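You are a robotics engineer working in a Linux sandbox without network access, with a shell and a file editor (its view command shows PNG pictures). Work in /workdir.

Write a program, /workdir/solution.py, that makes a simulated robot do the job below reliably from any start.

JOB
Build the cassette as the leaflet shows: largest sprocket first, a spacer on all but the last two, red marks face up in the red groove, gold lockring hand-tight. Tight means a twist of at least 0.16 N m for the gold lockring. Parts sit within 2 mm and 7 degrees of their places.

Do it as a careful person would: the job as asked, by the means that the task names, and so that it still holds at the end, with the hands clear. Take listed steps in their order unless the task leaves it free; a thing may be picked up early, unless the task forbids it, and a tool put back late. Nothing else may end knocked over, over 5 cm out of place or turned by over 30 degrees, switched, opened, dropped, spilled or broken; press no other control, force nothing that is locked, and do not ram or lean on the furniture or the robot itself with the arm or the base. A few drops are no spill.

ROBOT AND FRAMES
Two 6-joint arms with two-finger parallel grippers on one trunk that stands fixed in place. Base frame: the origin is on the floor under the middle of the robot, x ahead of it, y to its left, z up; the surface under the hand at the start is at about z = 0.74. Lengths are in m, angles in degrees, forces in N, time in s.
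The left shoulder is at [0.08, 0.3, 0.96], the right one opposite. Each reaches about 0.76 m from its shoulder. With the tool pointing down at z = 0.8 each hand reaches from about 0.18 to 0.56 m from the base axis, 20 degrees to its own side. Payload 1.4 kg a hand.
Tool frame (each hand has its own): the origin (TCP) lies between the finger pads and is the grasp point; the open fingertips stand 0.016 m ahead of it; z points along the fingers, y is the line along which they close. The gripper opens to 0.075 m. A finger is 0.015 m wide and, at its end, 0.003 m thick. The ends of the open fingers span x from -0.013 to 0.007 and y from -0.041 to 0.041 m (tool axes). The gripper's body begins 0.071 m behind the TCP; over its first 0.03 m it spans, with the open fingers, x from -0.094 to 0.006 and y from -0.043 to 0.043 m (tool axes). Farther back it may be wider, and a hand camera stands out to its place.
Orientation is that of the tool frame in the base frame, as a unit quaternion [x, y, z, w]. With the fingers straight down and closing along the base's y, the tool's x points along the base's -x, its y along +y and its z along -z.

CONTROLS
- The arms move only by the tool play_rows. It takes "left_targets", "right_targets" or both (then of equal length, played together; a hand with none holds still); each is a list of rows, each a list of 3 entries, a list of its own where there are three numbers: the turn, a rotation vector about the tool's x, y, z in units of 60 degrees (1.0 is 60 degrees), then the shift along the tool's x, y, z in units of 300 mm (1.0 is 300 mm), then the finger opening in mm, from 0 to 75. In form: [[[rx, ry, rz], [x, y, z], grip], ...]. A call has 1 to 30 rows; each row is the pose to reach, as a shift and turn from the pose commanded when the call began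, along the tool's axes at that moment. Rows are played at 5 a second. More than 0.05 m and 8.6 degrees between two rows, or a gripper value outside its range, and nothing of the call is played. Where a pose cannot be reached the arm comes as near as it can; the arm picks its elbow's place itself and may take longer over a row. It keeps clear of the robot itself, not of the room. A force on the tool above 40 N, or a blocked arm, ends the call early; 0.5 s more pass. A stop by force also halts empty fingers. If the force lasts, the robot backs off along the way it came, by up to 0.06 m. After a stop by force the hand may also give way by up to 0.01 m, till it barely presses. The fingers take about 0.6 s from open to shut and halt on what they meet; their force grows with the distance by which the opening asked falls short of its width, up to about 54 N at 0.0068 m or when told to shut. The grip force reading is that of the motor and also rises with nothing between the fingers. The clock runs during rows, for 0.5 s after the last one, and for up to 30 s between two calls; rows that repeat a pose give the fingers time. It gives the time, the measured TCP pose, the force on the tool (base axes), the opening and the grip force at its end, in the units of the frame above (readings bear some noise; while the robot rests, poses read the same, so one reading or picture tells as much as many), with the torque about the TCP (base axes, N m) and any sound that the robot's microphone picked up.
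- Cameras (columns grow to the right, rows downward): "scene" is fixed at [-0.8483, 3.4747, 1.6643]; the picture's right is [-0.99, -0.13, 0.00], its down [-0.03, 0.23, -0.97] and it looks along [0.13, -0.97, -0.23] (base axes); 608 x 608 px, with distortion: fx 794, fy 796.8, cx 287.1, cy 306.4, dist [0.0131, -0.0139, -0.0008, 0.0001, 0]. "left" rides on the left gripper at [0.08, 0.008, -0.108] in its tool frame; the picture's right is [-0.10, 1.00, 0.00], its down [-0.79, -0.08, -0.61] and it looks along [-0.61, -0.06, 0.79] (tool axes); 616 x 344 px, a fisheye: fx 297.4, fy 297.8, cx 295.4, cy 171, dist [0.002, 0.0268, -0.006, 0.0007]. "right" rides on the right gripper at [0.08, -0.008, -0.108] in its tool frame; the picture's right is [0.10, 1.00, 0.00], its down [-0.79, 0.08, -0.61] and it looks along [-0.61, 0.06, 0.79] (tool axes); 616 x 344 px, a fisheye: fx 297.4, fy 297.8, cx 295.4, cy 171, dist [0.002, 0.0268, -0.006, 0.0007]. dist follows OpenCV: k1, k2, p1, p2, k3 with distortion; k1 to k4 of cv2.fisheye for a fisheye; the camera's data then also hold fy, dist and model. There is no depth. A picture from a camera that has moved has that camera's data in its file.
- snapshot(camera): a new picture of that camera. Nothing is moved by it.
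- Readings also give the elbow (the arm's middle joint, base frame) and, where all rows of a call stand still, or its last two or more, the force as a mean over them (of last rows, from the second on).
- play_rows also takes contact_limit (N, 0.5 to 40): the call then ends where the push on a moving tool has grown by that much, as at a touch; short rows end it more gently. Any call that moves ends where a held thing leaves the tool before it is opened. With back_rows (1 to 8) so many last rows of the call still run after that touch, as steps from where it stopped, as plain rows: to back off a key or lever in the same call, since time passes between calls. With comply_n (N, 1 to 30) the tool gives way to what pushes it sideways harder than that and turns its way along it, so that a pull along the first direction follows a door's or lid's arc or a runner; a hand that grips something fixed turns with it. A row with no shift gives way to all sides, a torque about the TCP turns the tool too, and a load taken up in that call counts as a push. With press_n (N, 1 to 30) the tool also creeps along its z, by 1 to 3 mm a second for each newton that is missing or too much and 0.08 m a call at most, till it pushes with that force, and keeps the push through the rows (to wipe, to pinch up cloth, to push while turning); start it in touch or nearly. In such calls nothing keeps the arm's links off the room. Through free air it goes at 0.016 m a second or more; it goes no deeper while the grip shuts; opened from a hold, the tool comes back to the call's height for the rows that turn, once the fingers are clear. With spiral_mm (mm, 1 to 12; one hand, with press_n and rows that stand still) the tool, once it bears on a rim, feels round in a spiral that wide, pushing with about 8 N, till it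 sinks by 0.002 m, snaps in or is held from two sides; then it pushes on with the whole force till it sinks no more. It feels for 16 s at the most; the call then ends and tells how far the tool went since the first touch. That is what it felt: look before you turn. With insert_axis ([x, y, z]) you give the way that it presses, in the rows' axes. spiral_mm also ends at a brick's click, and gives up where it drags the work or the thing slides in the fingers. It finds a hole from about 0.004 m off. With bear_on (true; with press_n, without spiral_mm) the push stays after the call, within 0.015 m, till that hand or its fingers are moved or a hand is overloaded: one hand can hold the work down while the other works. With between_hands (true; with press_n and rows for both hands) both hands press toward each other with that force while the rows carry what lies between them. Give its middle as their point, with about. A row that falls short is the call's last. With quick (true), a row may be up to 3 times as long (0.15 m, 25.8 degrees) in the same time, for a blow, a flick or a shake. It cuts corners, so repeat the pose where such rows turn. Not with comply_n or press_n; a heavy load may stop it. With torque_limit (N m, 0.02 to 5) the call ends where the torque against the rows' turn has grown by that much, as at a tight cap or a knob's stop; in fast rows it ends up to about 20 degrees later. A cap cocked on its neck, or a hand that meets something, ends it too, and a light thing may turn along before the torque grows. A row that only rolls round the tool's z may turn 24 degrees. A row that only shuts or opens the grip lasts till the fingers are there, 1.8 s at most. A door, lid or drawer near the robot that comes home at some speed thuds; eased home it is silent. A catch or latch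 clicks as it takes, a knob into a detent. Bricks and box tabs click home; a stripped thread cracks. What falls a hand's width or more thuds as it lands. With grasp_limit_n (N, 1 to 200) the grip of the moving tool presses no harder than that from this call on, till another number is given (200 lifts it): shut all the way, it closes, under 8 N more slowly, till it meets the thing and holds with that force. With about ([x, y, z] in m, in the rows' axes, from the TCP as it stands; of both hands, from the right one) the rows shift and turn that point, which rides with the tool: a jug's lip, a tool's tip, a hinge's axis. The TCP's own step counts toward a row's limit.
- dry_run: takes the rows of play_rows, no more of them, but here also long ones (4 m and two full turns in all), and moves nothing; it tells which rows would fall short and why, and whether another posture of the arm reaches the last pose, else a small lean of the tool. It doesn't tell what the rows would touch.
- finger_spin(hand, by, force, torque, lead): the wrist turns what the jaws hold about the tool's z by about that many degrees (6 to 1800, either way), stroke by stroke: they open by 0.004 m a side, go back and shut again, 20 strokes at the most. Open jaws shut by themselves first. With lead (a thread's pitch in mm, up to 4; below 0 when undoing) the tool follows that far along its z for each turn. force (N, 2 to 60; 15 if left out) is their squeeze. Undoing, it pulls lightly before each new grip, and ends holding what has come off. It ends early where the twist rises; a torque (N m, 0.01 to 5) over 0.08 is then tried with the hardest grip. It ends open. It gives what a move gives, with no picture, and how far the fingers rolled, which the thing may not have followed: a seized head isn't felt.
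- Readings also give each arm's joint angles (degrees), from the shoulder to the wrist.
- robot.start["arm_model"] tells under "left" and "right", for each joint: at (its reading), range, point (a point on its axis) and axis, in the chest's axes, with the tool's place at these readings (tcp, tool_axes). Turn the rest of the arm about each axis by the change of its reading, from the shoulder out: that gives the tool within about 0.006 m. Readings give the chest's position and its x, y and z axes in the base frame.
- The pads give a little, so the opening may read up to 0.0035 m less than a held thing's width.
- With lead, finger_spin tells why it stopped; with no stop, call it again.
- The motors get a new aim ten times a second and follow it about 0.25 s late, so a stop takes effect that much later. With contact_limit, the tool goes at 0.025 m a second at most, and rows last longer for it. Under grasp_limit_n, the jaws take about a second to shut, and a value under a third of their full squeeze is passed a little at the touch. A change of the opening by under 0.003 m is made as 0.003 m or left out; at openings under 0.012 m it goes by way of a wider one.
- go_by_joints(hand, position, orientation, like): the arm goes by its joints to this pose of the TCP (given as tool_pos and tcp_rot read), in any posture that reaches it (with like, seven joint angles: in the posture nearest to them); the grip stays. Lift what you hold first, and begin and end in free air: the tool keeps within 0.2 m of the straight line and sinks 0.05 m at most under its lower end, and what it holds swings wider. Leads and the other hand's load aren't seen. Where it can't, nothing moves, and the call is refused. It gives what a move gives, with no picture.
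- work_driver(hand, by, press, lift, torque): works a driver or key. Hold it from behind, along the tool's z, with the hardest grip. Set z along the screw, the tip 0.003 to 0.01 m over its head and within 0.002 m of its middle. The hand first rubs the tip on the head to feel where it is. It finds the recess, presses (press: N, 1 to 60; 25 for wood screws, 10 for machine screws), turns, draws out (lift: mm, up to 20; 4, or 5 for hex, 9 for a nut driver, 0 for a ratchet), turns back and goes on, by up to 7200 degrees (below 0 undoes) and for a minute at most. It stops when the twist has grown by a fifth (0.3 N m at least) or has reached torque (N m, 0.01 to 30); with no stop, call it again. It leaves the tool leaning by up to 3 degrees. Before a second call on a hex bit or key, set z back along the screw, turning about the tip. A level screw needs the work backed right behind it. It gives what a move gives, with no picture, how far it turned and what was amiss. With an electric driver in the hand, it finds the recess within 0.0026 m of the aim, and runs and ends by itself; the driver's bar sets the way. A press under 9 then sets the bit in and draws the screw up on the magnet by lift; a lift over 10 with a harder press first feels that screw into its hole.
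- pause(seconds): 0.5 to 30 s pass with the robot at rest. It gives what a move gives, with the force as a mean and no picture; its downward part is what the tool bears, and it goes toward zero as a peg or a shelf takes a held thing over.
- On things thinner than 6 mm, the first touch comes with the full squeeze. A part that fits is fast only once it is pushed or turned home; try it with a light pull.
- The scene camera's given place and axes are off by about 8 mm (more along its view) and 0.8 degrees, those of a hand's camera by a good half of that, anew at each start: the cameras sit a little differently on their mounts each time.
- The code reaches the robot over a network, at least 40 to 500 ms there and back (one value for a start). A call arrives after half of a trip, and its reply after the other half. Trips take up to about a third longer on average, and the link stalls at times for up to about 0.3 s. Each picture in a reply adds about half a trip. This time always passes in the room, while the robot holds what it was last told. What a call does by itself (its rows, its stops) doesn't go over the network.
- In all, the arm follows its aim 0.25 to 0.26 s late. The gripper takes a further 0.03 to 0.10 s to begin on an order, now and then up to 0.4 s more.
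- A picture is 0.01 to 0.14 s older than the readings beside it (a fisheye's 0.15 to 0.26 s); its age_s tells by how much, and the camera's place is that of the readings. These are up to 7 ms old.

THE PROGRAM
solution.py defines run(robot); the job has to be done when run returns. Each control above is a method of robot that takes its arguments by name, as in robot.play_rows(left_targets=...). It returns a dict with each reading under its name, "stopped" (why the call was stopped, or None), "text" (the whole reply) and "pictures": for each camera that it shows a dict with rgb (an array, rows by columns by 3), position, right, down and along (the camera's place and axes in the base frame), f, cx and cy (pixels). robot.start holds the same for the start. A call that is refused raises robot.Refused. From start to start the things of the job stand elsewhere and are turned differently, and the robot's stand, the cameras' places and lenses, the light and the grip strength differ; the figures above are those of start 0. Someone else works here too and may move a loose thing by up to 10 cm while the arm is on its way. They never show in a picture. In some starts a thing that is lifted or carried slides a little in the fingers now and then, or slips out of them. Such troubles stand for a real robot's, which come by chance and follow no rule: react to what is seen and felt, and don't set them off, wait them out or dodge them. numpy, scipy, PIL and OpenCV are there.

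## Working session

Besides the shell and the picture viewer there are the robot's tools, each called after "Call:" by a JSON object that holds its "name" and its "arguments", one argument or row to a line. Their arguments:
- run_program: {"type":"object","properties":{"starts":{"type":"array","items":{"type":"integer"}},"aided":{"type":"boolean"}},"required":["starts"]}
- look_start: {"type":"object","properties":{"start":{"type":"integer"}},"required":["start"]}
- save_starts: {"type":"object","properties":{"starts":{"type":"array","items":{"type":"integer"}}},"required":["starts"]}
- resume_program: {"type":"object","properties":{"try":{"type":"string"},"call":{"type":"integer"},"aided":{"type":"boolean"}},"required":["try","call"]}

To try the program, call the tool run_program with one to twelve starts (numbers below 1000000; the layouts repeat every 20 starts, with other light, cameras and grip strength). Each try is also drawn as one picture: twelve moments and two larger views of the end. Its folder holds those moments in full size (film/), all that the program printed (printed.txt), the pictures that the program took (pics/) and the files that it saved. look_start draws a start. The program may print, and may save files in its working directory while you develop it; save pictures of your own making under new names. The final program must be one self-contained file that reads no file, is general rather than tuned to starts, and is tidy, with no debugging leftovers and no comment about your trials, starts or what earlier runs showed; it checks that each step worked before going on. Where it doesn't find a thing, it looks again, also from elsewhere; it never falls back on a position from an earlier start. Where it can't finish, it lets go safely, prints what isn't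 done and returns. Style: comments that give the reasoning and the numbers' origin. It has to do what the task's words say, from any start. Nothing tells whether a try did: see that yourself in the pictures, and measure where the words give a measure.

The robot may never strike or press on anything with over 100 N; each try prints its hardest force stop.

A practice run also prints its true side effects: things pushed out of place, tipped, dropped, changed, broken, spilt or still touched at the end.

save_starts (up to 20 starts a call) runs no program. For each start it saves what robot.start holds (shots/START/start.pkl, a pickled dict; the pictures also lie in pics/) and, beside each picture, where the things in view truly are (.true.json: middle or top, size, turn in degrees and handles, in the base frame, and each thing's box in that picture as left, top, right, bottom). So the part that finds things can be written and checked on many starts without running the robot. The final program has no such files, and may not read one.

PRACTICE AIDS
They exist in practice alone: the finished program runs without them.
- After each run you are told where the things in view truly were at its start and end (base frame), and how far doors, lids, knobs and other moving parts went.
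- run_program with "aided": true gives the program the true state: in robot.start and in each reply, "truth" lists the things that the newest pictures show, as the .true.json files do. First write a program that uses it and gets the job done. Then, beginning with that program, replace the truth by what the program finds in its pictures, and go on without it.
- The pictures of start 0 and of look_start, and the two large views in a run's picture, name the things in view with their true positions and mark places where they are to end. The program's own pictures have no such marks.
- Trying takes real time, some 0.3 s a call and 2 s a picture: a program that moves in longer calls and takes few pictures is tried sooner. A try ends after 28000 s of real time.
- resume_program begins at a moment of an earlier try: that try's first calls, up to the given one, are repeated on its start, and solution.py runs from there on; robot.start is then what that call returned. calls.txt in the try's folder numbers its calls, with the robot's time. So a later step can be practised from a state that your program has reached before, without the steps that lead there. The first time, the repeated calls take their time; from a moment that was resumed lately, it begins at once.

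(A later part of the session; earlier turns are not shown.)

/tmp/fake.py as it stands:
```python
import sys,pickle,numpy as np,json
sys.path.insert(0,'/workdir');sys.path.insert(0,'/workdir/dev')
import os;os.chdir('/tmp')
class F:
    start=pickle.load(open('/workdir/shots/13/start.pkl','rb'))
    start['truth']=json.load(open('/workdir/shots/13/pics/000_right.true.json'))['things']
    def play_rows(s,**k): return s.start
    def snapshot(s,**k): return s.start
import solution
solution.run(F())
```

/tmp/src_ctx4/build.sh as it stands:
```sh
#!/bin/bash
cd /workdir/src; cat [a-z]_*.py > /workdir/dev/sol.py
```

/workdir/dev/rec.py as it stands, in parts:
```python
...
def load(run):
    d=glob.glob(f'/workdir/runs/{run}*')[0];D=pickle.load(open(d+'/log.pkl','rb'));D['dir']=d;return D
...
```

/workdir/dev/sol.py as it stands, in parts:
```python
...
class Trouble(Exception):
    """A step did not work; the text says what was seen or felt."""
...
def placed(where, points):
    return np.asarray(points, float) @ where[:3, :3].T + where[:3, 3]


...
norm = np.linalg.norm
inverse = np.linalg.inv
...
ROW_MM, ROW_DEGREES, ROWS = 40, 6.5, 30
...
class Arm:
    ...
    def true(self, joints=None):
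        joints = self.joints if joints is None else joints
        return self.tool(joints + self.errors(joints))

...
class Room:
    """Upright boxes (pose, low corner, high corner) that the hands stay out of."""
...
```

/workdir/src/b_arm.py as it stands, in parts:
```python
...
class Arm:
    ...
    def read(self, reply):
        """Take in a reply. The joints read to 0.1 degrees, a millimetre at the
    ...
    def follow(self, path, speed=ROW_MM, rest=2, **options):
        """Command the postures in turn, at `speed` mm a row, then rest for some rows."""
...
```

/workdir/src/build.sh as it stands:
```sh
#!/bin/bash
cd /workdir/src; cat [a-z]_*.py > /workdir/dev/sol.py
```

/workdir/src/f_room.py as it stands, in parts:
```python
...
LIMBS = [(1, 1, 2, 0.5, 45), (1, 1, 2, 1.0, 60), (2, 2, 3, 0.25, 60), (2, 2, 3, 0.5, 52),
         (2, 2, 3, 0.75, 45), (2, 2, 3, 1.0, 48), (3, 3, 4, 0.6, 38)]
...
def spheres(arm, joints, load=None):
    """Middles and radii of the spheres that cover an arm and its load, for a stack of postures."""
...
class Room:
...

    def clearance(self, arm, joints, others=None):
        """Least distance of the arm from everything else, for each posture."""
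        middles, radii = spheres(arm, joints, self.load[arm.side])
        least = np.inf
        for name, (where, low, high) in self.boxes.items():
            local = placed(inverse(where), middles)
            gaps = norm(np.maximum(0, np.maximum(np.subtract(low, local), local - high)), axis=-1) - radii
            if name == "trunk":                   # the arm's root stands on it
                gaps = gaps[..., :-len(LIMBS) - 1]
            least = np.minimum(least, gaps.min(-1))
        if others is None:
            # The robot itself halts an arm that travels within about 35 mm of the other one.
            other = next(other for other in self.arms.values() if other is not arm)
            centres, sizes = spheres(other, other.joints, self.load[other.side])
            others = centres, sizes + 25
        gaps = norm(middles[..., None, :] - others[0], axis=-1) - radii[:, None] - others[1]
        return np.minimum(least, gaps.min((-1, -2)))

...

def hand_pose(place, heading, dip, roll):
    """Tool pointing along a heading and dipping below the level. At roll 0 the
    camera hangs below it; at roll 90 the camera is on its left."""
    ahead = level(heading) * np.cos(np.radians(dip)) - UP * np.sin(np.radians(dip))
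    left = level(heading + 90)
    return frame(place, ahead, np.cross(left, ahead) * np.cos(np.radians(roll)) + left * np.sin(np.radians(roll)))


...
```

```bash
cd /workdir; cat src/c_pic.py src/d_fit.py src/e_shapes.py
```

```text
# ---------------------------------------------------------------------------
# Pictures
# ---------------------------------------------------------------------------

def camera_pose(data):
    return frame(1000 * np.array(data["position"]), data["along"], np.array(data["right"]))


class Picture:
    """A fisheye picture, with the camera's place corrected by the arm's known errors."""

    def __init__(self, arm, data):
        self.arm, self.joints = arm, arm.joints.copy()
        self.rgb = data["rgb"].astype(np.float32)
        self.given_focal = np.array([data["f"], data["fy"]])
        self.centre = np.array([data["cx"], data["cy"]])
        self.bend = np.r_[np.array(data["dist"])[::-1], 1]
        self.read_tool = camera_pose(data) @ inverse(arm.given_mount)
        self.correct()

    def correct(self, slack=0):
        arm = self.arm
        self.focal = self.given_focal * arm.focal
        true = arm.tool(self.joints + arm.errors(self.joints) + slack)
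        self.tool = true @ inverse(arm.tool(self.joints)) @ self.read_tool
        self.camera = self.tool @ arm.mount

    def project(self, points):
        """Pixels of points in the base frame (the model of cv2.fisheye)."""
        local = (points - self.camera[:3, 3]) @ self.camera[:3, :3]
        off_axis = np.maximum(norm(local[..., :2], axis=-1, keepdims=True), 1e-9)
        angle = np.arctan2(off_axis, local[..., 2:])
        return self.centre + self.focal * local[..., :2] / off_axis * angle * np.polyval(self.bend, angle ** 2)

    def rays(self, pixels):
        flat = (np.asarray(pixels, float) - self.centre) / self.focal
        angle = bent = np.maximum(norm(flat, axis=-1, keepdims=True), 1e-9)
        for _ in range(6):
            angle = bent / np.polyval(self.bend, angle ** 2)
        return np.concatenate([flat / bent * np.sin(angle), np.cos(angle)], -1) @ self.camera[:3, :3].T

    def on_level(self, pixels, height):
        """Where the pixels' rays meet a level plane; rays that don't go down end far away."""
        rays, eye = self.rays(pixels), self.camera[:3, 3]
        return eye + rays * (eye[2] - height) / np.maximum(-rays[..., 2:], 1e-3)

    def inside(self, pixels, border=4):
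        size = np.array(self.rgb.shape[1::-1])
        return ((pixels >= border) & (pixels < size - border)).all(-1)

    def sample(self, pixels, image=None):
        pixels = pixels.astype(np.float32)
        image = self.rgb if image is None else image
        return cv2.remap(image, pixels[..., 0], pixels[..., 1], cv2.INTER_CUBIC, borderMode=cv2.BORDER_REPLICATE)

    # --- coloured patches

    def redness(self):
        red, green, blue = cv2.split(self.rgb)
        return (red - np.maximum(green, blue) - abs(green - blue)) / (red + 30)

    def goldness(self):
        red, green, blue = cv2.split(self.rgb)
        return np.minimum(red - blue, 2.2 * (green - blue)) / (red + 30)

    def rims(self, mask, least):
        """Outer rims (pixels) of the mask's patches that lie wholly in the picture."""
        found = cv2.findContours(mask.astype(np.uint8), cv2.RETR_LIST, cv2.CHAIN_APPROX_NONE)[0]
        outer = [rim[:, 0] for rim in found if len(rim) >= least and cv2.contourArea(rim, True) <= 0]
        return [rim for rim in outer if len(rim) < 600 and self.inside(rim, 2).all()]

    def red_spots(self):
        """Middle (pixel) of each small red patch, and the mean colour round it."""
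        redness, spots = self.redness(), []
        for rim in self.rims(redness > 0.2, 4):
            (left, top), (right, bottom) = rim.min(0) - 2, rim.max(0) + 3
            if max(right - left, bottom - top) < 45 and redness[top:bottom, left:right].max() > 0.28:
                weight = np.clip(redness[top:bottom, left:right] - 0.08, 0, None) * self.rgb[top:bottom, left:right, 0]
                rows, columns = np.mgrid[top:bottom, left:right]
                middle = np.array([(weight * columns).sum(), (weight * rows).sum()]) / weight.sum()
                around = middle + (rim - middle) + 4 * unit(rim - middle + 1e-6)
                spots.append((middle, np.median(self.sample(around[None])[0], axis=0)))
        return spots

    def round_patches(self, image, levels, height, radius, tolerance, roundness=0.06):
        """Middles (pixels) of patches that, laid on the level plane, are circles of about that radius."""
        found = []
        for threshold in levels:
            for rim in self.rims(image > threshold, 20):
                flat = self.on_level(rim, height)[:, :2]
                mean = flat.mean(0)
                if abs(norm(flat - mean, axis=1).mean() / radius - 1) > tolerance:
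                    continue
                # An ellipse, since the camera's tilt may be known badly.
                middle, sides, angle = cv2.fitEllipse((flat - mean).astype(np.float32))
                local = (flat - mean - middle) @ pose(turn=(0, 0, angle))[:2, :2] / np.maximum(sides, 1e-3) * 2
                error = norm(local, axis=1).std()
                if error < roundness and min(sides) > (1 - 1.3 * tolerance) * max(sides):
                    found.append((error, self.project(np.r_[mean + middle, height])))
        best = []
        for _, pixel in sorted(found, key=lambda entry: entry[0]):
            if all(norm(pixel - other) > 5 for other in best):
                best.append(pixel)
        return best


# ---------------------------------------------------------------------------
# Fitting a known outline to a picture
# ---------------------------------------------------------------------------
# An outline is an array of rows: point (3), tangent (3), direction out of the
# material (3), and shade: 1 where the material is the lighter side of the edge,
# -1 where it is the darker one, 0 where that depends on the light.

def edge(points, tangents, outward, shade):
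    points = np.asarray(points, float)
    return np.c_[points, unit(tangents) + 0 * points, unit(outward) + 0 * points, np.full(len(points), shade)]


def stroke(start, end, count, outward, shade=0):
    shares = (np.arange(count) + 0.5)[:, None] / count
    return edge(start + shares * np.subtract(end, start), np.subtract(end, start), outward, shade)


def circle(radius, height, count, shade=0, hole=False, middle=(0, 0, 0)):
    angles = np.arange(count) * 360 / count
    spokes = level(angles)
    return edge(middle + radius * spokes + height * UP, level(angles + 90), -spokes if hole else spokes, shade)


def outline_in(picture, outline, where):
    """Pixels of the outline, and the edges' normals in the picture."""
    points = placed(where, outline[:, :3])
    pixels = picture.project(points)
    along = unit(picture.project(points + 0.1 * outline[:, 3:6] @ where[:3, :3].T) - pixels + 1e-9)
    out = picture.project(points + 0.1 * outline[:, 6:9] @ where[:3, :3].T) - pixels
    normals = along[:, ::-1] * (1, -1)
    return pixels, normals * np.where((normals * out).sum(1) < 0, -1, 1)[:, None]


def edge_strengths(picture, pixels, normals, shades, span):
    """Offsets along the normals, and how sharply the colour changes at each."""
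    offsets = np.arange(-span - 0.75, span + 0.76, 0.25)
    lines = pixels[:, None] + offsets[:, None] * normals[:, None]
    sideways = 0.8 * normals[:, None, ::-1] * (1, -1)
    colours = sum(picture.sample(lines + k * sideways) for k in (-1, 0, 1)) / 3
    change = colours[:, 6:] - colours[:, :-6]
    strength = norm(change, axis=2)
    return offsets[3:-3], np.where(shades[:, None] * change.sum(2) <= 0, strength, 0)


def slid(picture, outline, where, span):
    """The pose shifted across the line of sight, by up to `span` pixels, to where most edges agree."""
    pixels, normals = outline_in(picture, outline, where)
    seen = picture.inside(pixels)
    offsets, strength = edge_strengths(picture, pixels[seen], normals[seen], outline[seen, 9], 1.5 * span + 1)
    # One strong edge must not outvote many faint ones.
    votes = cv2.GaussianBlur(strength ** 2 / (strength ** 2 + 25 ** 2), (9, 1), 2.5)
    votes -= cv2.blur(votes, (25, 1))
    steps = np.arange(-span, span + 0.1, 0.5)
    shifts = np.stack(np.meshgrid(steps, steps), -1).reshape(-1, 2)
    columns = np.round((shifts @ normals[seen].T - offsets[0]) * 4).astype(int)
    scores = votes[np.arange(seen.sum()), columns].mean(1) * (1 - 0.15 * (norm(shifts, axis=1) / span) ** 2)
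    return onto_pixel(picture, where, outline[seen, :3].mean(0), shift=shifts[scores.argmax()]), scores.max()


def onto_pixel(picture, where, point, pixel=None, shift=0):
    """The pose shifted across the line of sight so that one of its points shows at that pixel."""
    point, eye = placed(where, point), picture.camera[:3, 3]
    pixel = picture.project(point) + shift if pixel is None else pixel
    return moved(where, eye + picture.rays(pixel) * norm(point - eye) - point)


class Edges:
    """The edges that a picture shows within `span` pixels of an outline."""

    def __init__(self, picture, outline, where, span):
        pixels, normals = outline_in(picture, outline, where)
        seen = picture.inside(pixels)
        self.picture, self.points, self.normals = picture, outline[seen, :3], normals[seen]
        self.pixels, self.trust = pixels[seen], np.zeros(seen.sum())
        if not seen.any():
            return
        offsets, strength = edge_strengths(picture, self.pixels, self.normals, outline[seen, 9], span + 0.25)
        before, here, after = strength[:, :-2], strength[:, 1:-1], strength[:, 2:]
        peaks = np.where((here >= before) & (here > after), here, 0)
        pick = np.arange(len(peaks)), (np.sqrt(peaks) * np.exp(-(offsets[1:-1] / span) ** 2)).argmax(1)
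        bend = np.minimum(before[pick] - 2 * here[pick] + after[pick], -1e-6)
        found = offsets[1:-1][pick[1]] + 0.25 * np.clip(0.5 * (before[pick] - after[pick]) / bend, -1, 1)
        self.pixels = self.pixels + found[:, None] * self.normals
        # Steps of under 10 grey levels are the picture's grain.
        self.trust = np.clip((peaks[pick] - 10) / 25, 0, 1)

    def misses(self, where):
        return ((self.picture.project(placed(where, self.points)) - self.pixels) * self.normals).sum(1)


def fit(views, guess, spread, start=None, spans=(3, 2, 1.5, 1.5)):
    """Pose at which outlines lie on the edges of pictures, and the share of them that does.

    `views` lists (picture, outline). `spread` tells how far the guess may be off:
    mm along and degrees about its own axes. The search begins at `start`."""
    spread = np.asarray(spread, float)
    change = np.zeros(6) if start is None else difference(inverse(guess) @ start, np.eye(4))
    for span in spans:
        edges = [Edges(picture, outline, guess @ pose(change[:3], change[3:]), span) for picture, outline in views]
        trust = np.concatenate([found.trust for found in edges])
        if len(trust) < 8:
            return guess, 0.0

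        def misses(values):
            return np.concatenate([found.misses(guess @ pose(values[:3], values[3:])) for found in edges])

        miss = misses(change)
        slopes = np.stack([misses(change + 0.01 * step) - miss for step in np.eye(6)], 1) / 0.01
        for _ in range(3):
            weights = trust / (1 + (miss / (0.4 * span)) ** 2) ** 2 / 0.5 ** 2      # an edge is good to half a pixel
            system = slopes.T @ (weights[:, None] * slopes) + np.diag(spread ** -2)
            change = change - np.linalg.solve(system, slopes.T @ (weights * miss) + change / spread ** 2)
            miss = misses(change)
    return guess @ pose(change[:3], change[3:]), np.mean((trust > 0) & (abs(miss) < 0.7))


def find(picture, outline, guess, spread, reach_pixels=12, spans=(3, 2, 1.5, 1.5)):
    """Like `fit`, for a thing that may show some pixels away from where it is expected."""
    if picture.inside(picture.project(placed(guess, outline[:, :3]))).sum() < 8:
        return guess, 0.0
    return fit([(picture, outline)], guess, spread, slid(picture, outline, guess, reach_pixels)[0], spans)


# ---------------------------------------------------------------------------
# Outlines of the fingers and the parts, measured in close-up pictures
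# ---------------------------------------------------------------------------

# The outer ridge of a shut finger on the camera's side, from its tip backward (tool axes).
RIDGE = np.array([[6.4, 1.76, 12.3], [6.9, 6.25, -14.0], [7.0, 19.1, -45.0]])


def finger_outline(opening):
    parts = []
    for side in (1, -1):
        tip, bend, root = (RIDGE + (0, opening / 2, 0)) * (1, side, 1)
        parts += [stroke(tip, bend, 12, (0, side, 0), -1), stroke(bend, root, 20, (0, side, 0), -1),
                  stroke(tip + (0, -0.4 * side, 0.7), tip + (0, -1.2 * side, 0.7), 2, (0, 0, 1), -1)]
    return np.vstack(parts)


def arc(radius, first, last, count, hole=False, shade=0, height=0):
    angles = first + (np.arange(count) + 0.5) / count * (last - first)
    spokes = level(angles)
    return edge(radius * spokes + height * UP, level(angles + 90), -spokes if hole else spokes, shade)


def bore_outline():
    """Nine tabs and the notches between them; the wide tab with the red mark points along -x."""
    parts = [arc(TAB_RADIUS, 169, 191, 3, True, 1)]
    for middle in range(-160, 161, 40):
        first, last = max(middle - 10.5, -165.5), min(middle + 10.5, 165.5)
        parts.append(arc(NOTCH_RADIUS, first + 3, last - 3, 3, True, 1))
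        if middle < 160:
            parts.append(arc(TAB_RADIUS, last + 3, last + 16, 3, True, 1))
        for angle, way in ((first, 90), (last, -90)):
            parts.append(stroke(TAB_RADIUS * level(angle), NOTCH_RADIUS * level(angle), 1, level(angle + way), 1))
    return np.vstack(parts)


TAB_RADIUS, NOTCH_RADIUS = 16.2, 17.45


def pitch_radius(teeth):
    return 12.7 / 2 / np.sin(np.pi / teeth)          # half-inch chain


def teeth_outline(teeth):
    """Tip, flanks and root of every tooth."""
    shares, heights = [0, 0.08, 0.24, 0.36, 0.5, 0.64, 0.76, 0.92], [2.5, 2.4, -0.7, -3.0, -3.9, -3.0, -0.7, 2.4]
    angles = 180 + (np.arange(teeth)[:, None] + shares).ravel() * 360 / teeth
    points = (pitch_radius(teeth) + np.tile(heights, teeth))[:, None] * level(angles)
    tangents = np.roll(points, -1, 0) - np.roll(points, 1, 0)
    return edge(points, tangents, np.cross(tangents, UP), 0)[::2]


def hidden(picture, points, tool, opening):
    """Which points a hand hides from the camera, going by a box round each finger and one round its body."""
    shares = np.r_[0, 0.02, 0.05, 0.09, 0.14, np.arange(0.2, 0.8, 0.05)][:, None, None]
    x, y, z = np.moveaxis(placed(inverse(tool), points + shares * (picture.camera[:3, 3] - points)), -1, 0)
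    back, out = TIP_Z - z, abs(y) - opening / 2
    thickness = np.interp(back, (0, 30, 60), (3, 6.5, 19))
    finger = (back > -2) & (x > -10 - 0.7 * back) & (out > -2) & (out < thickness + 2)
    body = (z < -66) & (x > -98) & (abs(y) < 46)
    return ((x < 9) & (finger | body)).any(0)
```

```bash
cd /workdir; cat src/g_survey.py; cat solution.py; cat dev/hook.py dev/rec.py dev/fake2.py
```

```text
# ---------------------------------------------------------------------------
# The survey: where things are, and how the arms' readings err
# ---------------------------------------------------------------------------

def clusters(sightings, radius, least):
    """Groups of sightings (picture, pixel, place) that agree on a place, largest first."""
    groups, left = [], list(sightings)
    while left:
        places = np.array([place for _, _, place in left])
        near = norm(places[:, None] - places, axis=2) < radius
        middle = np.median(places[near[near.sum(1).argmax()]], axis=0)
        gaps = norm(places - middle, axis=1)
        # One sighting to a picture: the nearest.
        group = {left[i][0]: left[i][1] for i in np.argsort(-gaps) if gaps[i] < radius}
        if len(group) < least:
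            break
        groups.append(Landmark(middle, group))
        left = [entry for entry, gap in zip(left, gaps) if gap >= radius]
    return groups


class Landmark:
    def __init__(self, place, pixels, blur=0.5):
        self.place, self.pixels, self.blur = np.array(place, float), pixels, blur


def on_plane(pictures, find, height):
    return [(picture, pixel, picture.on_level(pixel, height)) for picture in pictures for pixel in find(picture)]


def adjust(arms, pictures, landmarks, rises=()):
    """Bundle adjustment of the arms' errors and the landmarks' places.

    `rises` lists (landmark, landmark, height of the second above the first)."""
    # For each arm: the joints' offsets (the tool is given as off by 2 to 6 degrees),
    # their slack, the camera's tilt on its mount, and its focal length. For each
    # picture: what friction leaves of the slack, joint by joint.
    arm_spread = np.r_[2, [5] * 3, 3, 3, [0.02] * 3, [0.3] * 3, [0.5] * 3, 0.004]
    spread = np.r_[arm_spread, arm_spread, np.tile(SLACK, len(pictures)), [40] * 3 * len(landmarks)]
    values = np.zeros(len(spread))
    first_landmark = 32 + 6 * len(pictures)
    starts = np.array([landmark.place for landmark in landmarks])
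    for tolerance in (40, 20, 10, 5, 3, 2, 2, 2):
        system, slope = np.diag(spread ** -2.0), values / spread ** 2
        places = starts + values[first_landmark:].reshape(-1, 3)
        for number, arm in enumerate(arms.values()):
            own = values[16 * number:16 * number + 16]
            arm.offset, arm.play, arm.focal = own[:6].copy(), own[6:12].copy(), 1 + own[15]
            arm.mount = pose((0, 0, TIP_Z), own[12:15]) @ pose((0, 0, -TIP_Z)) @ arm.finger_mount
        for number, picture in enumerate(pictures):
            arm, slack = picture.arm, 32 + 6 * number + np.arange(6)
            picture.correct(values[slack])
            seen = [k for k, landmark in enumerate(landmarks) if picture in landmark.pixels]
            pivots, axes, tool = arm.hinges(picture.joints + arm.errors(picture.joints))
            pivots, axes = np.vstack([pivots, [placed(tool, (0, 0, TIP_Z))] * 3]), np.vstack([axes, tool[:3, :3].T])
            sides = arm.weight_side(picture.joints)
            for k in seen:
                pixel = picture.project(places[k])
                by_place = (picture.project(places[k] + 0.1 * np.eye(3)) - pixel).T / 0.1
                by_turn = -by_place @ np.radians(np.cross(axes, places[k] - pivots)).T
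                rows = np.c_[by_turn[:, :6], by_turn[:, :6] * sides, by_turn[:, 6:], pixel - picture.centre,
                             by_turn[:, :6], by_place] / landmarks[k].blur
                miss = (pixel - landmarks[k].pixels[picture]) / landmarks[k].blur
                weight = 1 / (1 + (norm(miss) / tolerance) ** 2)
                used = np.r_[16 * list(arms).index(arm.side) + np.arange(16), slack, first_landmark + 3 * k + np.arange(3)]
                system[np.ix_(used, used)] += weight * rows.T @ rows
                slope[used] += weight * rows.T @ miss
        for lower, upper, rise in rises:
            pair = np.array([landmarks.index(lower), landmarks.index(upper)])
            used, row = first_landmark + 3 * pair + 2, np.array([-1, 1]) / 0.3
            system[np.ix_(used, used)] += np.outer(row, row)
            slope[used] += row * (row @ places[pair, 2] - rise / 0.3)
        values -= np.linalg.solve(system, slope)
    for landmark, place in zip(landmarks, places):
        landmark.place = place


def crossing_rays(pictures, spots, allowed):
    """Places at which the rays to the spots of at least three pictures meet."""
    owners = [picture for picture in pictures for _ in spots[picture]]
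    pixels = [pixel for picture in pictures for pixel in spots[picture]]
    if len(pixels) < 3:
        return []
    eyes = np.array([picture.camera[:3, 3] for picture in owners])
    rays = np.array([picture.rays(pixel) for picture, pixel in zip(owners, pixels)])
    a, b = np.triu_indices(len(rays), 1)
    across = np.cross(rays[a], rays[b])
    size = np.maximum((across ** 2).sum(1), 1e-9)
    depth = (np.cross(eyes[b] - eyes[a], rays[b]) * across).sum(1) / size
    places = eyes[a] + depth[:, None] * rays[a]
    good = (size > 0.01) & (depth > 50) & (abs(((eyes[b] - eyes[a]) * across).sum(1)) < 2 * np.sqrt(size))
    places = places[good & allowed(places)]
    gaps = norm(np.cross(places[:, None] - eyes, rays), axis=2)
    found = []
    while len(places):
        best = np.clip(1 - (gaps / 2.0) ** 2, 0, 1).sum(1).argmax()
        agree = np.flatnonzero(gaps[best] < 2.0)
        if len({owners[i] for i in agree}) < 3:
            break
        flattening = np.eye(3) - rays[agree, :, None] * rays[agree, None, :]
        found.append(np.linalg.solve(flattening.sum(0), np.einsum("nij,nj->i", flattening, eyes[agree])))
        gaps[:, agree] = 99
        gaps[norm(places - places[best], axis=1) < 15] = 99
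    return found


def triangles(picture):
    """Red spots on blue: the triangle on the hub's stand."""
    return [pixel for pixel, around in picture.red_spots() if around[2] > 1.3 * around[0] + 5]


def white_discs(pictures, height, radius, tolerance):
    return on_plane(pictures, lambda picture: picture.round_patches(
        picture.rgb.min(2), range(60, 230, 20), height, radius, tolerance), height)


def gold_rings(pictures, height, tolerance):
    return on_plane(pictures, lambda picture: picture.round_patches(
        picture.goldness(), (0.4, 0.5, 0.6), height, LOCKRING_RADIUS + 0.5, tolerance, 0.08), height)


def largest(name, sightings, radius):
    groups = clusters(sightings, radius, 2)
    if not groups:
        raise Trouble(f"the {name} wasn't seen")
    return groups[0]


class Board:
    """The loose board that carries the hub, the pegs and the racks.

    `hub` has its origin on the axis at the top of the freehub body, z up, and x
    pointing away from the red groove. All other places are kept in that frame."""

    def __init__(self, arms, pictures):
        # The gold ring and the stand's red triangle are one of a kind, so they can be
        # told from picture to picture while the cameras are still centimetres off.
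        guess = TABLE_Z + 28
        ring = largest("lockring", gold_rings(pictures, guess, 0.35), 70)
        triangle = largest("hub stand", on_plane(pictures, triangles, guess), 70)
        ring.blur = 1.5                           # its outline takes in its side
        adjust(arms, pictures, [ring, triangle], [(triangle, ring, 0)])
        for _ in range(2):
            pegs = clusters(white_discs(pictures, triangle.place[2] - TRIANGLE_ABOVE_PEGS, PEG_RADIUS, 0.17), 18, 3)
            for peg in pegs:
                peg.blur = 0.3
            rises = [(peg, triangle, TRIANGLE_ABOVE_PEGS) for peg in pegs]
            adjust(arms, pictures, [ring, triangle] + pegs, rises)
            rise = HUB_ABOVE_PEGS - TRIANGLE_ABOVE_PEGS
            cap = largest("hub", [entry for entry in white_discs(pictures, triangle.place[2] + rise, CAP_RADIUS, 0.25)
                                  if 25 < norm((entry[2] - triangle.place)[:2]) < 55], 10)
            adjust(arms, pictures, [ring, triangle, cap] + pegs, rises + [(triangle, cap, rise)])
        misses = [norm(picture.project(peg.place) - pixel) for peg in pegs for picture, pixel in peg.pixels.items()]
        say("pegs", len(pegs), len(misses), np.percentile(misses, [50, 90, 100]))  #D
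        if len(pegs) != SPACERS + 1 or np.percentile(misses, 90) > 2:
            raise Trouble("the pictures don't agree on the pegs")
        self.hub = frame(cap.place, UP, cap.place - triangle.place)
        local = inverse(self.hub)
        self.triangle, self.lockring = placed(local, triangle.place), placed(local, ring.place)
        # The spacers are black; the peg with the lightest ring round it holds the smallest sprocket.
        pegs.sort(key=lambda peg: np.median([
            np.median(picture.sample(picture.project(peg.place + 20 * level(np.arange(0, 360, 15)))[None]))
            for picture in peg.pixels]))
        self.pegs = [placed(local, peg.place) for peg in pegs]
        self.marks = self.racked_marks(pictures)
        self.racks = list(self.marks.values())
        self.groove_seen = False

    def racked_marks(self, pictures):
        """The red mark of each racked sprocket. They stand on one floor, so a mark's height tells the size."""
        def over_board(places):
            local = placed(inverse(self.hub), places)
            return ((local[:, 2] > -HUB_ABOVE_PEGS + 20) & (local[:, 2] < -50) & (local[:, 0] < 100)
                    & (abs(local[:, 1]) > 150) & (norm(local[:, :2], axis=1) < 400))

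        spots = {picture: [pixel for pixel, _ in picture.red_spots()] for picture in pictures}
        marks = sorted((placed(inverse(self.hub), mark) for mark in crossing_rays(pictures, spots, over_board)),
                       key=lambda place: -place[2])
        floors = [mark[2] - MARK_RADIUS - pitch_radius(teeth) for teeth, mark in zip(RACKED, marks)]
        say("floors", len(marks), np.array(floors))  #D
        if len(marks) != len(RACKED) or np.ptp(floors) > 9:
            raise Trouble("not all sprockets were seen in their racks")
        return dict(zip(RACKED, marks))

    def rack_pose(self, mark):
        """A racked sprocket stands with its mark on top and its marked face toward the robot."""
        return frame(mark - MARK_RADIUS * UP, -self.hub[:3, 0], -UP)

    def refind(self, pictures):
        """Find the moved board by the pattern of its pegs and its triangle; tells whether it was found."""
        height, pattern = self.hub[2, 3] - HUB_ABOVE_PEGS, np.array(self.pegs + [self.triangle])
        sightings = white_discs(pictures, height, PEG_RADIUS, 0.17) + on_plane(pictures, triangles, height + TRIANGLE_ABOVE_PEGS)
        seen = np.array([place[:2] for _, _, place in sightings]).reshape(-1, 2)
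        if len(seen) < 12:
            return False
        options = []
        for turn in range(-45, 46):
            origins = seen[:, None] - placed(pose(turn=turn * UP), pattern)[:, :2]
            gaps = norm(origins.reshape(-1, 1, 1, 2) - origins, axis=3)
            best = np.clip(1 - (gaps.min(2) / 9) ** 2, 0, 1).sum(1)
            options.append((best.max(), turn, origins[gaps[best.argmax()] < 9], (gaps[best.argmax()] < 9).any(0).sum()))
        score, turn, origins, matched = max(options, key=lambda option: option[0])
        hub = pose(np.r_[origins.mean(0), self.hub[2, 3]], turn * UP)
        say("refind", len(seen), round(score, 1), matched, difference(hub, self.hub))  #D
        # The pegs stand in rows of three, so four of them also fit with the board one peg off.
        if matched < 6:
            return False
        self.hub = hub
        return True

    def see_hub(self, picture):
        """The hub's pose as a picture from above shows it, from its cap and the white pegs; None if it isn't there."""
        discs = np.vstack([circle(PEG_RADIUS, 0, 24, 1, middle=peg) for peg in self.pegs])
        hub, support = find(picture, discs, self.hub, (4, 4, 1.5, 0.7, 0.7, 1.5), 12, (5, 3, 2, 1.5))
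        cap, cap_support = find(picture, circle(CAP_RADIUS, 0, 32, 1), hub, (3, 3, 4, 0.01, 0.01, 0.01), 10)
        hub = onto_pixel(picture, hub, (0, 0, 0), picture.project(cap[:3, 3]))
        say("see_hub", difference(hub, self.hub), round(support, 2), round(cap_support, 2), difference(cap, hub)[2].round(1))  #D
        # The stack and the hands hide many of the pegs.
        if support < 0.25 or cap_support < 0.7:
            return None
        if not self.groove_seen:
            # One of the flange's 16 light spoke holes is in line with the groove; they
            # give its direction far better than the triangle does.
            angles = np.arange(0, 360, 1.5)
            shades = picture.sample(picture.project(placed(hub, 25.67 * level(angles) - 40.6 * UP))[None])[0].sum(1)
            turn = pose(turn=np.degrees(np.angle(shades @ np.exp(16j * np.radians(angles)))) / 16 * UP)
            say("yaw", azimuth(turn[:3, 0]))  #D
            hub, self.hub, self.groove_seen = hub @ turn, self.hub @ turn, True
            for place in self.pegs + self.racks + [self.lockring, self.triangle]:
                place[:] = placed(inverse(turn), place)
        return hub


def find_mount(arm, opened, shut):
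    """Where the camera truly sits on the hand, from the dark fingers against a light background.

    The shut fingers give the direction to their tips, the open ones the distance."""
    views = [(opened, finger_outline(OPEN)), (shut, finger_outline(0))]
    opened.camera = shut.camera = arm.given_mount
    tips = pose((0, 0, TIP_Z))
    aligned, _ = slid(*views[1], np.eye(4), 35)
    sight = unit(placed(aligned, RIDGE[0]) - arm.given_mount[:3, 3])
    starts = [moved(aligned, sight * depth) for depth in np.arange(-30, 31.0)]
    start = max(starts, key=lambda where: Edges(*views[0], where, 2.5).trust.sum())
    views = [(picture, outline - np.r_[tips[:3, 3], np.zeros(7)]) for picture, outline in views]
    where, support = fit(views, tips, (6, 4, 6, 0.4, 0.4, 0.4), start @ tips, (8, 6, 4, 3, 2, 1.5))
    if support > 0.7:
        arm.mount = arm.finger_mount = tips @ inverse(where) @ arm.given_mount
    return support
import sys;sys.path.insert(0,'/workdir/dev')
from hook import *
import traceback
def step(r,J,tag,fn):
    try:fn()
    except Trouble as t:
        say('TROUBLE',tag,t);print('TROUBLE',r.n,tag,t);rec.freeze(r,J,f't{tag}')
        if any(a.grip<40 and a.opening>.7 for a in J.arms.values()):raise
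        J.room.load=dict(left=None,right=None)
        for a in J.arms.values():J.park(a)
        J.expect_anywhere()
        for a in J.arms.values():
            for p,_ in zip(J.views(a),range(4)):pass
            J.park(a)
        say('WHERE',[(k[:10],v['centre'],v.get('yaw'),v.get('tilt')) for k,v in r.truth.items() if 'centre' in v]);J.furnish()
    rec.freeze(r,J,tag)
def job(r):
    hook(r);J=Job(r);J.calibrate();rec.freeze(r,J,'survey')
    J.fetch_board();step(r,J,'ready',J.turn_smallest)
    for n in RACKED:
        a=J.nearer(J.board.marks[n]);step(r,J,n,lambda:J.add_racked(n))
        if n!=14:step(r,J,f's{n}',lambda:J.add_spacer(a))
    step(r,J,12,J.add_smallest);step(r,J,'ring',J.add_lockring)
    if J.pulled>25:J.shift_board(J.pulled-10)
def run(robot):rec.main(robot,job,6000)
import sys;sys.path.insert(0,'/workdir/dev')
import rec,sol
from sol import *
def hook(r):
    sol.DEV['r']=r;plain=sol.Arm.look
    def look(a):
        p=plain(a);p.n=r.n;r.note('look',h=a.side,tag=sys._getframe(1).f_code.co_name,q=a.joints.copy(),cmd=a.command.copy(),opening=a.opening,camera=p.camera.copy(),tool=p.tool.copy(),focal=p.focal);return p
    sol.Arm.look=look
"""Dev harness: records every call (pictures are in the try's pics folder)."""
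import sys,pickle,os,threading,time,traceback,glob,json
import numpy as np,cv2
cv2.setNumThreads(0)
np.set_printoptions(suppress=True,linewidth=220,precision=2)
def watchdog(sec,rec=None):
    def bark():
        print('WATCHDOG',flush=True)
        if rec:rec.save()
        os._exit(3)
    t=threading.Timer(sec,bark);t.daemon=True;t.start();return t
def strip(r):
    r=dict(r);r['pictures']={c:{k:v for k,v in p.items() if k!='rgb'} for c,p in r.get('pictures',{}).items()};return r
class Rec:
    def __init__(s,robot,base=0):
        s.robot=robot;s.start=robot.start;s.Refused=robot.Refused;s.log=[('start',{},strip(robot.start))];s.base=base;s.notes=[];s.out=open('log.txt','w');s.t0=time.time()
    def __getattr__(s,name):
        if name.startswith('__'):raise AttributeError(name)
        f=getattr(s.robot,name)
        def g(**kw):
            r=f(**kw);s.log.append((name,kw,strip(r)));s.last=r
            if 'truth' in r and name=='snapshot':s.truth={t['name']+('' if t['name']!='cassette spacer' else str(i)):t for i,t in enumerate(r['truth'])}
            for k in r:
                if not any(w in k for w in('joint','elbow','tool_pos','tcp_rot','opening','force','torque','chest','time','text','taken','truth','pictures','stopped','arm_model')):s.say('NEWKEY',k,str(r[k])[:150])
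            if r.get('stopped'):s.say('STOPPED',r['stopped'],r['text'].split(chr(10))[0][:200])
            return r
        return g
    @property
    def n(s):return s.base+len(s.log)-1
    def say(s,*a):print(f'[{s.n}]',*a,file=s.out,flush=True)
    def note(s,kind,**kw):s.notes.append(dict(kind=kind,n=s.n,**kw))
    def save(s):pickle.dump(dict(log=s.log,notes=s.notes,base=s.base),open('log.pkl','wb'))
def main(robot,fn,limit=900,base=0):
    rec=Rec(robot,base);w=watchdog(limit,rec)
    try:fn(rec)
    except Exception:
        rec.say(traceback.format_exc());print(traceback.format_exc()[-200:])
    finally:
        w.cancel();rec.save();print('calls',rec.n,'real',round(time.time()-rec.t0),'cpu',round(time.process_time()))
def load(run):
    d=glob.glob(f'/workdir/runs/{run}*')[0];D=pickle.load(open(d+'/log.pkl','rb'));D['dir']=d;return D
def reply(D,n):
    i=n-D['base'];r=dict(D['log'][i][2]);r['pictures']={c:dict(p) for c,p in r['pictures'].items()}
    if 'files' not in D:
        fs=sorted(glob.glob(D['dir']+'/pics/*.png'),key=lambda f:int(os.path.basename(f).split('_')[0]));sn=[k for k,e in enumerate(D['log']) if e[0]=='snapshot']
        D['files']=dict(zip(sn,fs[len(fs)-len(sn):]))
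    for c,p in r['pictures'].items():
        p['rgb']=cv2.imread(D['files'][i] if i else f"{D['dir']}/pics/000_{c}.png")[...,::-1].copy()
    return r
def freeze(r,obj,tag):
    """pickle obj (without the robot / picture pixels) into the notes"""
    import io
    class Pk(pickle.Pickler):
        def persistent_id(s,o):
            if o is r:return 'robot'
            if isinstance(o,np.ndarray) and o.size>100000:return 'big'
    b=io.BytesIO();Pk(b).dump(obj);r.note('state',tag=tag,data=b.getvalue());r.say('STATE',tag)
def thaw(r,run,tag):
    import io
    D=load(run);n=[n for n in D['notes'] if n['kind']=='state' and n['tag']==tag][-1]
    class Up(pickle.Unpickler):
        def persistent_load(s,p):return r if p=='robot' else None
    if hasattr(r,'base'):r.base=n['n']
    return Up(io.BytesIO(n['data'])).load()
"""Fake robot with stubbed vision for offline checks: fake2.py LAYOUT"""
import sys,os;sys.path[:0]=['/workdir','/workdir/dev']
from fake import *;import sol,solution
from dbg import LAY,RACK
L=sys.argv[1] if len(sys.argv)>1 else 'C';H=np.r_[LAY[L],0.];B=[]
def init(s,A,P):
    s.hub=pose(H+(0,0,919));s.marks={t:np.array([x,y,z+20.7-919]) for t,(x,y,z) in RACK.items()};s.racks=list(s.marks.values());s.lockring=np.array([-145,-42,768-919.]);s.triangle=np.array([-40,0,-151.])
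    s.pegs=[np.array([x,y,-153.5]) for x,y in[(x,y) for x in(-155,-80,-5) for y in(122,-122)]+[(-145,42)]];B.append(s)
sol.Board.__init__=init;sol.Board.refind=lambda s,p:True;sol.Board.see_hub=lambda s,p:s.hub
sol.find_mount=lambda *a:1;sol.find=lambda p,o,g,*a,**k:(g,1.);sol.fit=lambda v,g,*a,**k:(g,1.)
M12=[18.4];ts=sol.Job.turn_smallest
def ts2(s):ts(s)
sg=sol.Arm.try_slide
def sg2(a,*g,**k):
    if len(g)==12:M12[0]=-18.4
    return sg(a,*g,**k)
sol.Arm.try_slide=sg2
sol.Job.turn_smallest=ts2
sol.Picture.red_spots=lambda p:[(p.project(placed(B[0].hub,m)),np.zeros(3)) for m in list(B[0].marks.values())+[B[0].pegs[-1]+(M12[0],0,1.5)]]
F=Fake(13);rep=F.rep;W=dict(left=1.4,right=1.4)
def rep2():
    r=rep()
    for h in F.g:
        g=F.g[h];T=F.cmd[h]
        if g>1:W[h]=None
        elif W[h] is None:W[h]=(1.4 if T[2,3]>790 else 13) if abs(T[1,3]-H[1])>160 else 36
        r[h+'_opening']=((g+3 if 25<g<52 else g) if g>1 else W[h])/1000
    return r
F.rep=rep2
os.chdir('/tmp');solution.run(F)
```

```bash
cd /workdir; python - <<'EOF'
import re
p='src/f_room.py';s=open(p).read()
old=s[s.index("    def clearance(self"):s.index("def hand_pose(")]
new='''    def gaps(self, arm, joints, others=None):
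        """Least distances of the arm from the boxes and from the other arm (or the spheres `others`), for each posture."""
        middles, radii = spheres(arm, joints, self.load[arm.side])
        least = np.inf
        for name, (where, low, high) in self.boxes.items():
            local = placed(inverse(where), middles)
            gaps = norm(np.maximum(0, np.maximum(np.subtract(low, local), local - high)), axis=-1) - radii
            if name == "trunk":                   # the arm's root stands on it
                gaps = gaps[..., :-len(LIMBS) - 1]
            least = np.minimum(least, gaps.min(-1))
        if others is None:
            other = next(other for other in self.arms.values() if other is not arm)
            others = spheres(other, other.joints, self.load[other.side])
        gaps = norm(middles[..., None, :] - others[0], axis=-1) - radii[:, None] - others[1]
        return np.stack([least, gaps.min((-1, -2))], -1)

    def clearance(self, arm, joints, others=None):
        return self.gaps(arm, joints, others).min(-1)

    def route(self, arm, goal, margins):
        """Postures that lead to the goal through free air: straight, else by one or two random waypoints."""
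        start = arm.joints
        at_start, at_goal = self.gaps(arm, np.array([start, goal]))

        def free(a, b):
            way = np.linspace(a, b, int(abs(b - a).max() / 2.5) + 3)
            # Near its ends the way may be as tight as the ends themselves are.
            need = np.minimum(at_start - 2 + 0.7 * abs(way - start).max(1, keepdims=True),
                              at_goal - 2 + 0.7 * abs(way - goal).max(1, keepdims=True))
            return (self.gaps(arm, way) >= np.minimum(need, margins)).all()

        if free(start, goal):
            return [goal]
        from_start, to_goal = [], []
        for attempt in range(400):
            share = self.random.uniform(0, 1)
            spread = self.random.normal(size=6) * (4 + attempt / 10)
            via = np.clip(start + share * (goal - start) + spread, arm.low + 4, arm.high - 4)
            if (self.gaps(arm, via) < margins).any():
                continue
            first, last = free(start, via), free(via, goal)
            if first and last:
                return [via, goal]
            if first or last:
                for known in (to_goal if first else from_start)[-5:]:
                    if free(via, known):
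                        return [via, known, goal] if first else [known, via, goal]
                (from_start if first else to_goal).append(via)
        return None

    def travel(self, arm, goal, margin=20, speed=ROW_MM):
        for _ in range(3):
            # The robot itself may halt an arm within 35 mm of the other one, so a wider berth is tried first.
            routes = (self.route(arm, goal, margins) for margins in ((margin, 45), (margin, 30), (margin, 18), (10, 12)))
            path = next(filter(None, routes), None)
            if path is None:
                raise Trouble(f"the {arm.side} arm finds no free way")
            if arm.follow(path, speed, rest=3):
                return
            if arm.stopped:
                break
        raise Trouble(f"the {arm.side} hand was stopped on its way: {arm.stopped or 'the other arm is too near'}")


'''
s=s.replace(old,new)
s=s.replace("""            path = next(filter(None, routes), None)
""","""            path = next(filter(None, routes), None)
""")
open(p,'w').write(s)
EOF
src/build.sh; for L in A D; do (timeout 280 python dev/fake2.py $L 2>&1 | tail -4) ; done
```

```text
    raise Trouble("the lockring doesn't get tight")
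sol.Trouble: the lockring doesn't get tight

calls 736 real 28 cpu 27
    raise Trouble(f"the {arm.side} arm finds no free way")
sol.Trouble: the left arm finds no free way

calls 82 real 6 cpu 6
```

```bash
cd /workdir; cat dev/fake.py dev/lg.sh src/build.sh; ls runs | tail -8; tail -30 runs/024_start43/log.txt | cut -c1-220
```

```text
"""Kinematic stand-in robot for offline checks of loops and row limits."""
import sys,pickle,json,os,numpy as np
sys.path[:0]=['/workdir','/workdir/dev']
from sol import *
class Fake:
    class Refused(Exception):pass
    def __init__(s,n=13):
        s.start=pickle.load(open(f'/workdir/shots/{n}/start.pkl','rb'));s.A={h:Arm(s,h) for h in('left','right')};s.cmd={h:a.tool(a.joints) for h,a in s.A.items()};s.g=dict(left=75,right=75)
    def rep(s):
        s.start['text']=''
        r=dict(s.start);r['pictures']={}
        for h,a in s.A.items():
            q=np.zeros(7);q[a.real]=a.joints;r[h+'_joint angles']=q.round(1).tolist();r[h+'_tool_pos']=(a.tool(a.joints)[:3,3]/1000).round(4).tolist();r[h+'_opening']=s.g[h]/1000
        return r
    def put(s,h,T):
        q=s.A[h].solve(T,margin=-3);assert q is not None,'unreachable';s.A[h].joints=q;s.cmd[h]=T
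    def play_rows(s,**k):
        for h in s.A:
            rows=k.get(h+'_targets');T0=s.cmd[h]
            if rows:
                assert len(rows)<=30
                for r,t,g in rows:
                    T=T0@pose(np.array(t)*300,np.array(r)*60);d=difference(T,s.cmd[h]);assert norm(d[:3])<=50 and norm(d[3:])<=8.6,d;s.put(h,T);s.g[h]=g
        return s.rep()
    def go_by_joints(s,hand,position,orientation,like=None):
        T=pose(np.array(position)*1000,Rotation.from_quat(orientation).as_rotvec(degrees=True));s.put(hand,T);return s.rep()
    def pause(s,**k):return s.rep()
    def snapshot(s,camera):
        a=s.A[camera];p=dict(s.start['pictures'][camera]);C=a.tool(a.joints)@a.given_mount;p.update(position=C[:3,3]/1000,right=C[:3,0],down=C[:3,1],along=C[:3,2]);return dict(pictures={camera:p},stopped=None,text='')
if __name__=='__main__':
    os.chdir('/tmp');import solution;solution.run(Fake(int(sys.argv[1]) if len(sys.argv)>1 else 13))
#!/bin/bash
# lg.sh RUN [from call] [to call] [grep]
grep '^\[[0-9]' /workdir/runs/$1/log.txt | awk -F'[][]' -v a=${2:-0} -v b=${3:-99999} '$2>=a && $2<=b' | grep -E "${4:-.}" | sed 's/array//g;s/  */ /g;s/\[ /[/g;s/\(\.[0-9][0-9]\)[0-9]*/\1/g' | cut -c1-${W:-170}
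#!/bin/bash
cd /workdir/src; cat [a-z]_*.py > /workdir/dev/sol.py
022_start30
022_start33
022_start40
023_start30
024_start41
024_start42
024_start43
024_start44
[240] down -21.8 aim -21.1 -23.1 [-0.2  0.1  2.2] [0.04 0.01 0.04]
[246] SEATED spacer [-0.85  0.51 -4.85  2.14  2.21 -0.  ] 0.65 [('cassette spa', [0.0, 0.0, -22.0], -96.0, 0)]
[246] STATE s24
[248] mark [ 0.19 -0.63  0.  ]
[250] at pick [ 0.84  0.35  1.4   0.04 -0.19  0.07] 0.0
[251] gripped 1.3 54.3 [0.08 0.24 0.   0.05 0.12 0.05]
[252] lifted 1.3 [-1.5 -0.1 -0.9] 22.92149509752346
[253] watch [23.74 53.57 36.12 54.47 75.75 99.11] 7 1 184
[255] see_hub [ 2.5   4.69  0.6   0.01 -0.13 -0.02] 0.92 0.97 1.9
[258] Traceback (most recent call last):
  File "/workdir/dev/rec.py", line 35, in main
    try:fn(rec)
        ~~^^^^^
  File "solution.py", line 11, in job
    a=J.add_racked(n);rec.freeze(r,J,n)
  File "/workdir/dev/sol.py", line 1550, in add_racked
    self.put_on(arm, part)
    ~~~~~~~~~~~^^^^^^^^^^^
  File "/workdir/dev/sol.py", line 1429, in put_on
    lag = self.enter(arm, part, eye, hub, HOOKING, lambda seen: norm(seen[:2, 3]) < 2 and seen[2, 3] < part.thickness - 2.3)
  File "/workdir/dev/sol.py", line 1413, in enter
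    arm.slide(arm.led(self.over_hub(part, 7)), speed=5)
    ~~~~~~~~~^^^^^^^^^^^^^^^^^^^^^^^^^^^^^^^^^^^^^^^^^^
  File "/workdir/dev/sol.py", line 281, in slide
    if not self.try_slide(*goals, **options):
           ~~~~~~~~~~~~~~^^^^^^^^^^^^^^^^^^^
  File "/workdir/dev/sol.py", line 277, in try_slide
    raise Trouble(f"the {self.side} hand can't reach {goals[-1][:3, 3].round()}")
sol.Trouble: the right hand can't reach [372.  47. 922.]
```

```bash
cd /workdir; tail -32 /tmp/log.txt | cut -c1-200; cat > /tmp/dbg1.py <<'EOF'
import sys;sys.argv=['x','D'];sys.path[:0]=['/workdir','/workdir/dev']
import sol
tr=sol.Room.travel
def t2(s,arm,goal,*a,**k):
    try:return tr(s,arm,goal,*a,**k)
    except sol.Trouble:
        np=sol.np;way=np.linspace(arm.joints,goal,15);print(arm.side,arm.joints,goal,arm.true()[:3,3],arm.true(goal)[:3,3]);print(s.gaps(arm,way).T)
        for n in list(s.boxes):
            b=s.boxes;s.boxes={n:b[n]};g=s.gaps(arm,way)[:,0];s.boxes=b
            if g.min()<20:print(n,g)
        raise
sol.Room.travel=t2
exec(open('/workdir/dev/fake2.py').read())
EOF
timeout 100 python /tmp/dbg1.py 2>&1 | head -30
```

```text
[78] lifted 1.4 [-0.4 -0.1 -0.6] 24.008540962353777
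[80] watch [16.97 44.1  54.58 48.63 72.5  92.22] 6 2 175
[82] TROUBLE 32 the left arm finds no free way
[82] STATE t32
[82] Traceback (most recent call last):
  File "/workdir/dev/rec.py", line 35, in main
    try:fn(rec)
        ~~^^^^^
  File "/workdir/solution.py", line 21, in job
    a=J.nearer(J.board.marks[n]);step(r,J,n,lambda:J.add_racked(n))
                                 ~~~~^^^^^^^^^^^^^^^^^^^^^^^^^^^^^^
  File "/workdir/solution.py", line 5, in step
    try:fn()
        ~~^^
  File "/workdir/solution.py", line 21, in <lambda>
    a=J.nearer(J.board.marks[n]);step(r,J,n,lambda:J.add_racked(n))
                                                   ~~~~~~~~~~~~^^^
  File "/workdir/dev/sol.py", line 1572, in add_racked
    self.put_on(arm, part)
    ~~~~~~~~~~~^^^^^^^^^^^
  File "/workdir/dev/sol.py", line 1452, in put_on
    lag = self.enter(arm, part, eye, hub, HOOKING, lambda seen: norm(seen[:2, 3]) < 2 and seen[2, 3] < part.thickness - 2.3)
  File "/workdir/dev/sol.py", line 1433, in enter
    self.go(arm, self.over_hub(part, 25), 12, 25)
    ~~~~~~~^^^^^^^^^^^^^^^^^^^^^^^^^^^^^^^^^^^^^^
  File "/workdir/dev/sol.py", line 1089, in go
    self.room.travel(arm, posture, margin, speed)
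    ~~~~~~~~~~~~~~~~^^^^^^^^^^^^^^^^^^^^^^^^^^^^^
  File "/workdir/dev/sol.py", line 703, in travel
    raise Trouble(f"the {arm.side} arm finds no free way")
sol.Trouble: the left arm finds no free way

left [ 4.99 49.46 45.   83.53 90.2  94.99] [ 60.77  44.57 112.84 -67.41 150.78 -89.99] [536.31 214.99 932.29] [435.72 -30.   944.9 ]
[[ 46.24  27.77  13.33  -0.79 -21.19 -21.19 -21.19 -21.19 -21.38 -28.   -28.   -25.   -21.19 -12.18   8.51]
 [117.85 106.64 118.18 113.74  83.91  58.27  30.98  14.33  15.88  25.77  36.63  42.34  37.1   26.13  23.25]]
board [ 46.26  27.77  13.33   0.54  -7.39  -9.04  -4.35   5.01  20.87  42.08  67.08  94.17 121.66 138.89 142.4 ]
hub [148.96 123.84  90.26  66.82  59.68  56.74  27.75   0.96 -21.38 -28.   -28.   -25.   -21.19 -12.18   8.51]
leaflet [ 93.22  62.99  31.26  -0.79 -21.19 -21.19 -21.19 -21.19 -21.19 -21.19  -4.37  24.79  58.97  96.49 135.55]
TROUBLE 82 32 the left arm finds no free way
l,*a,**k)
               ~~^^^^^^^^^^^^^^^^^^^
  File "/workdir/dev/sol.py", line 703, in travel
    raise Trouble(f"the {arm.side} arm finds no free way")
sol.Trouble: the left arm finds no free way

calls 82 real 6 cpu 6
```

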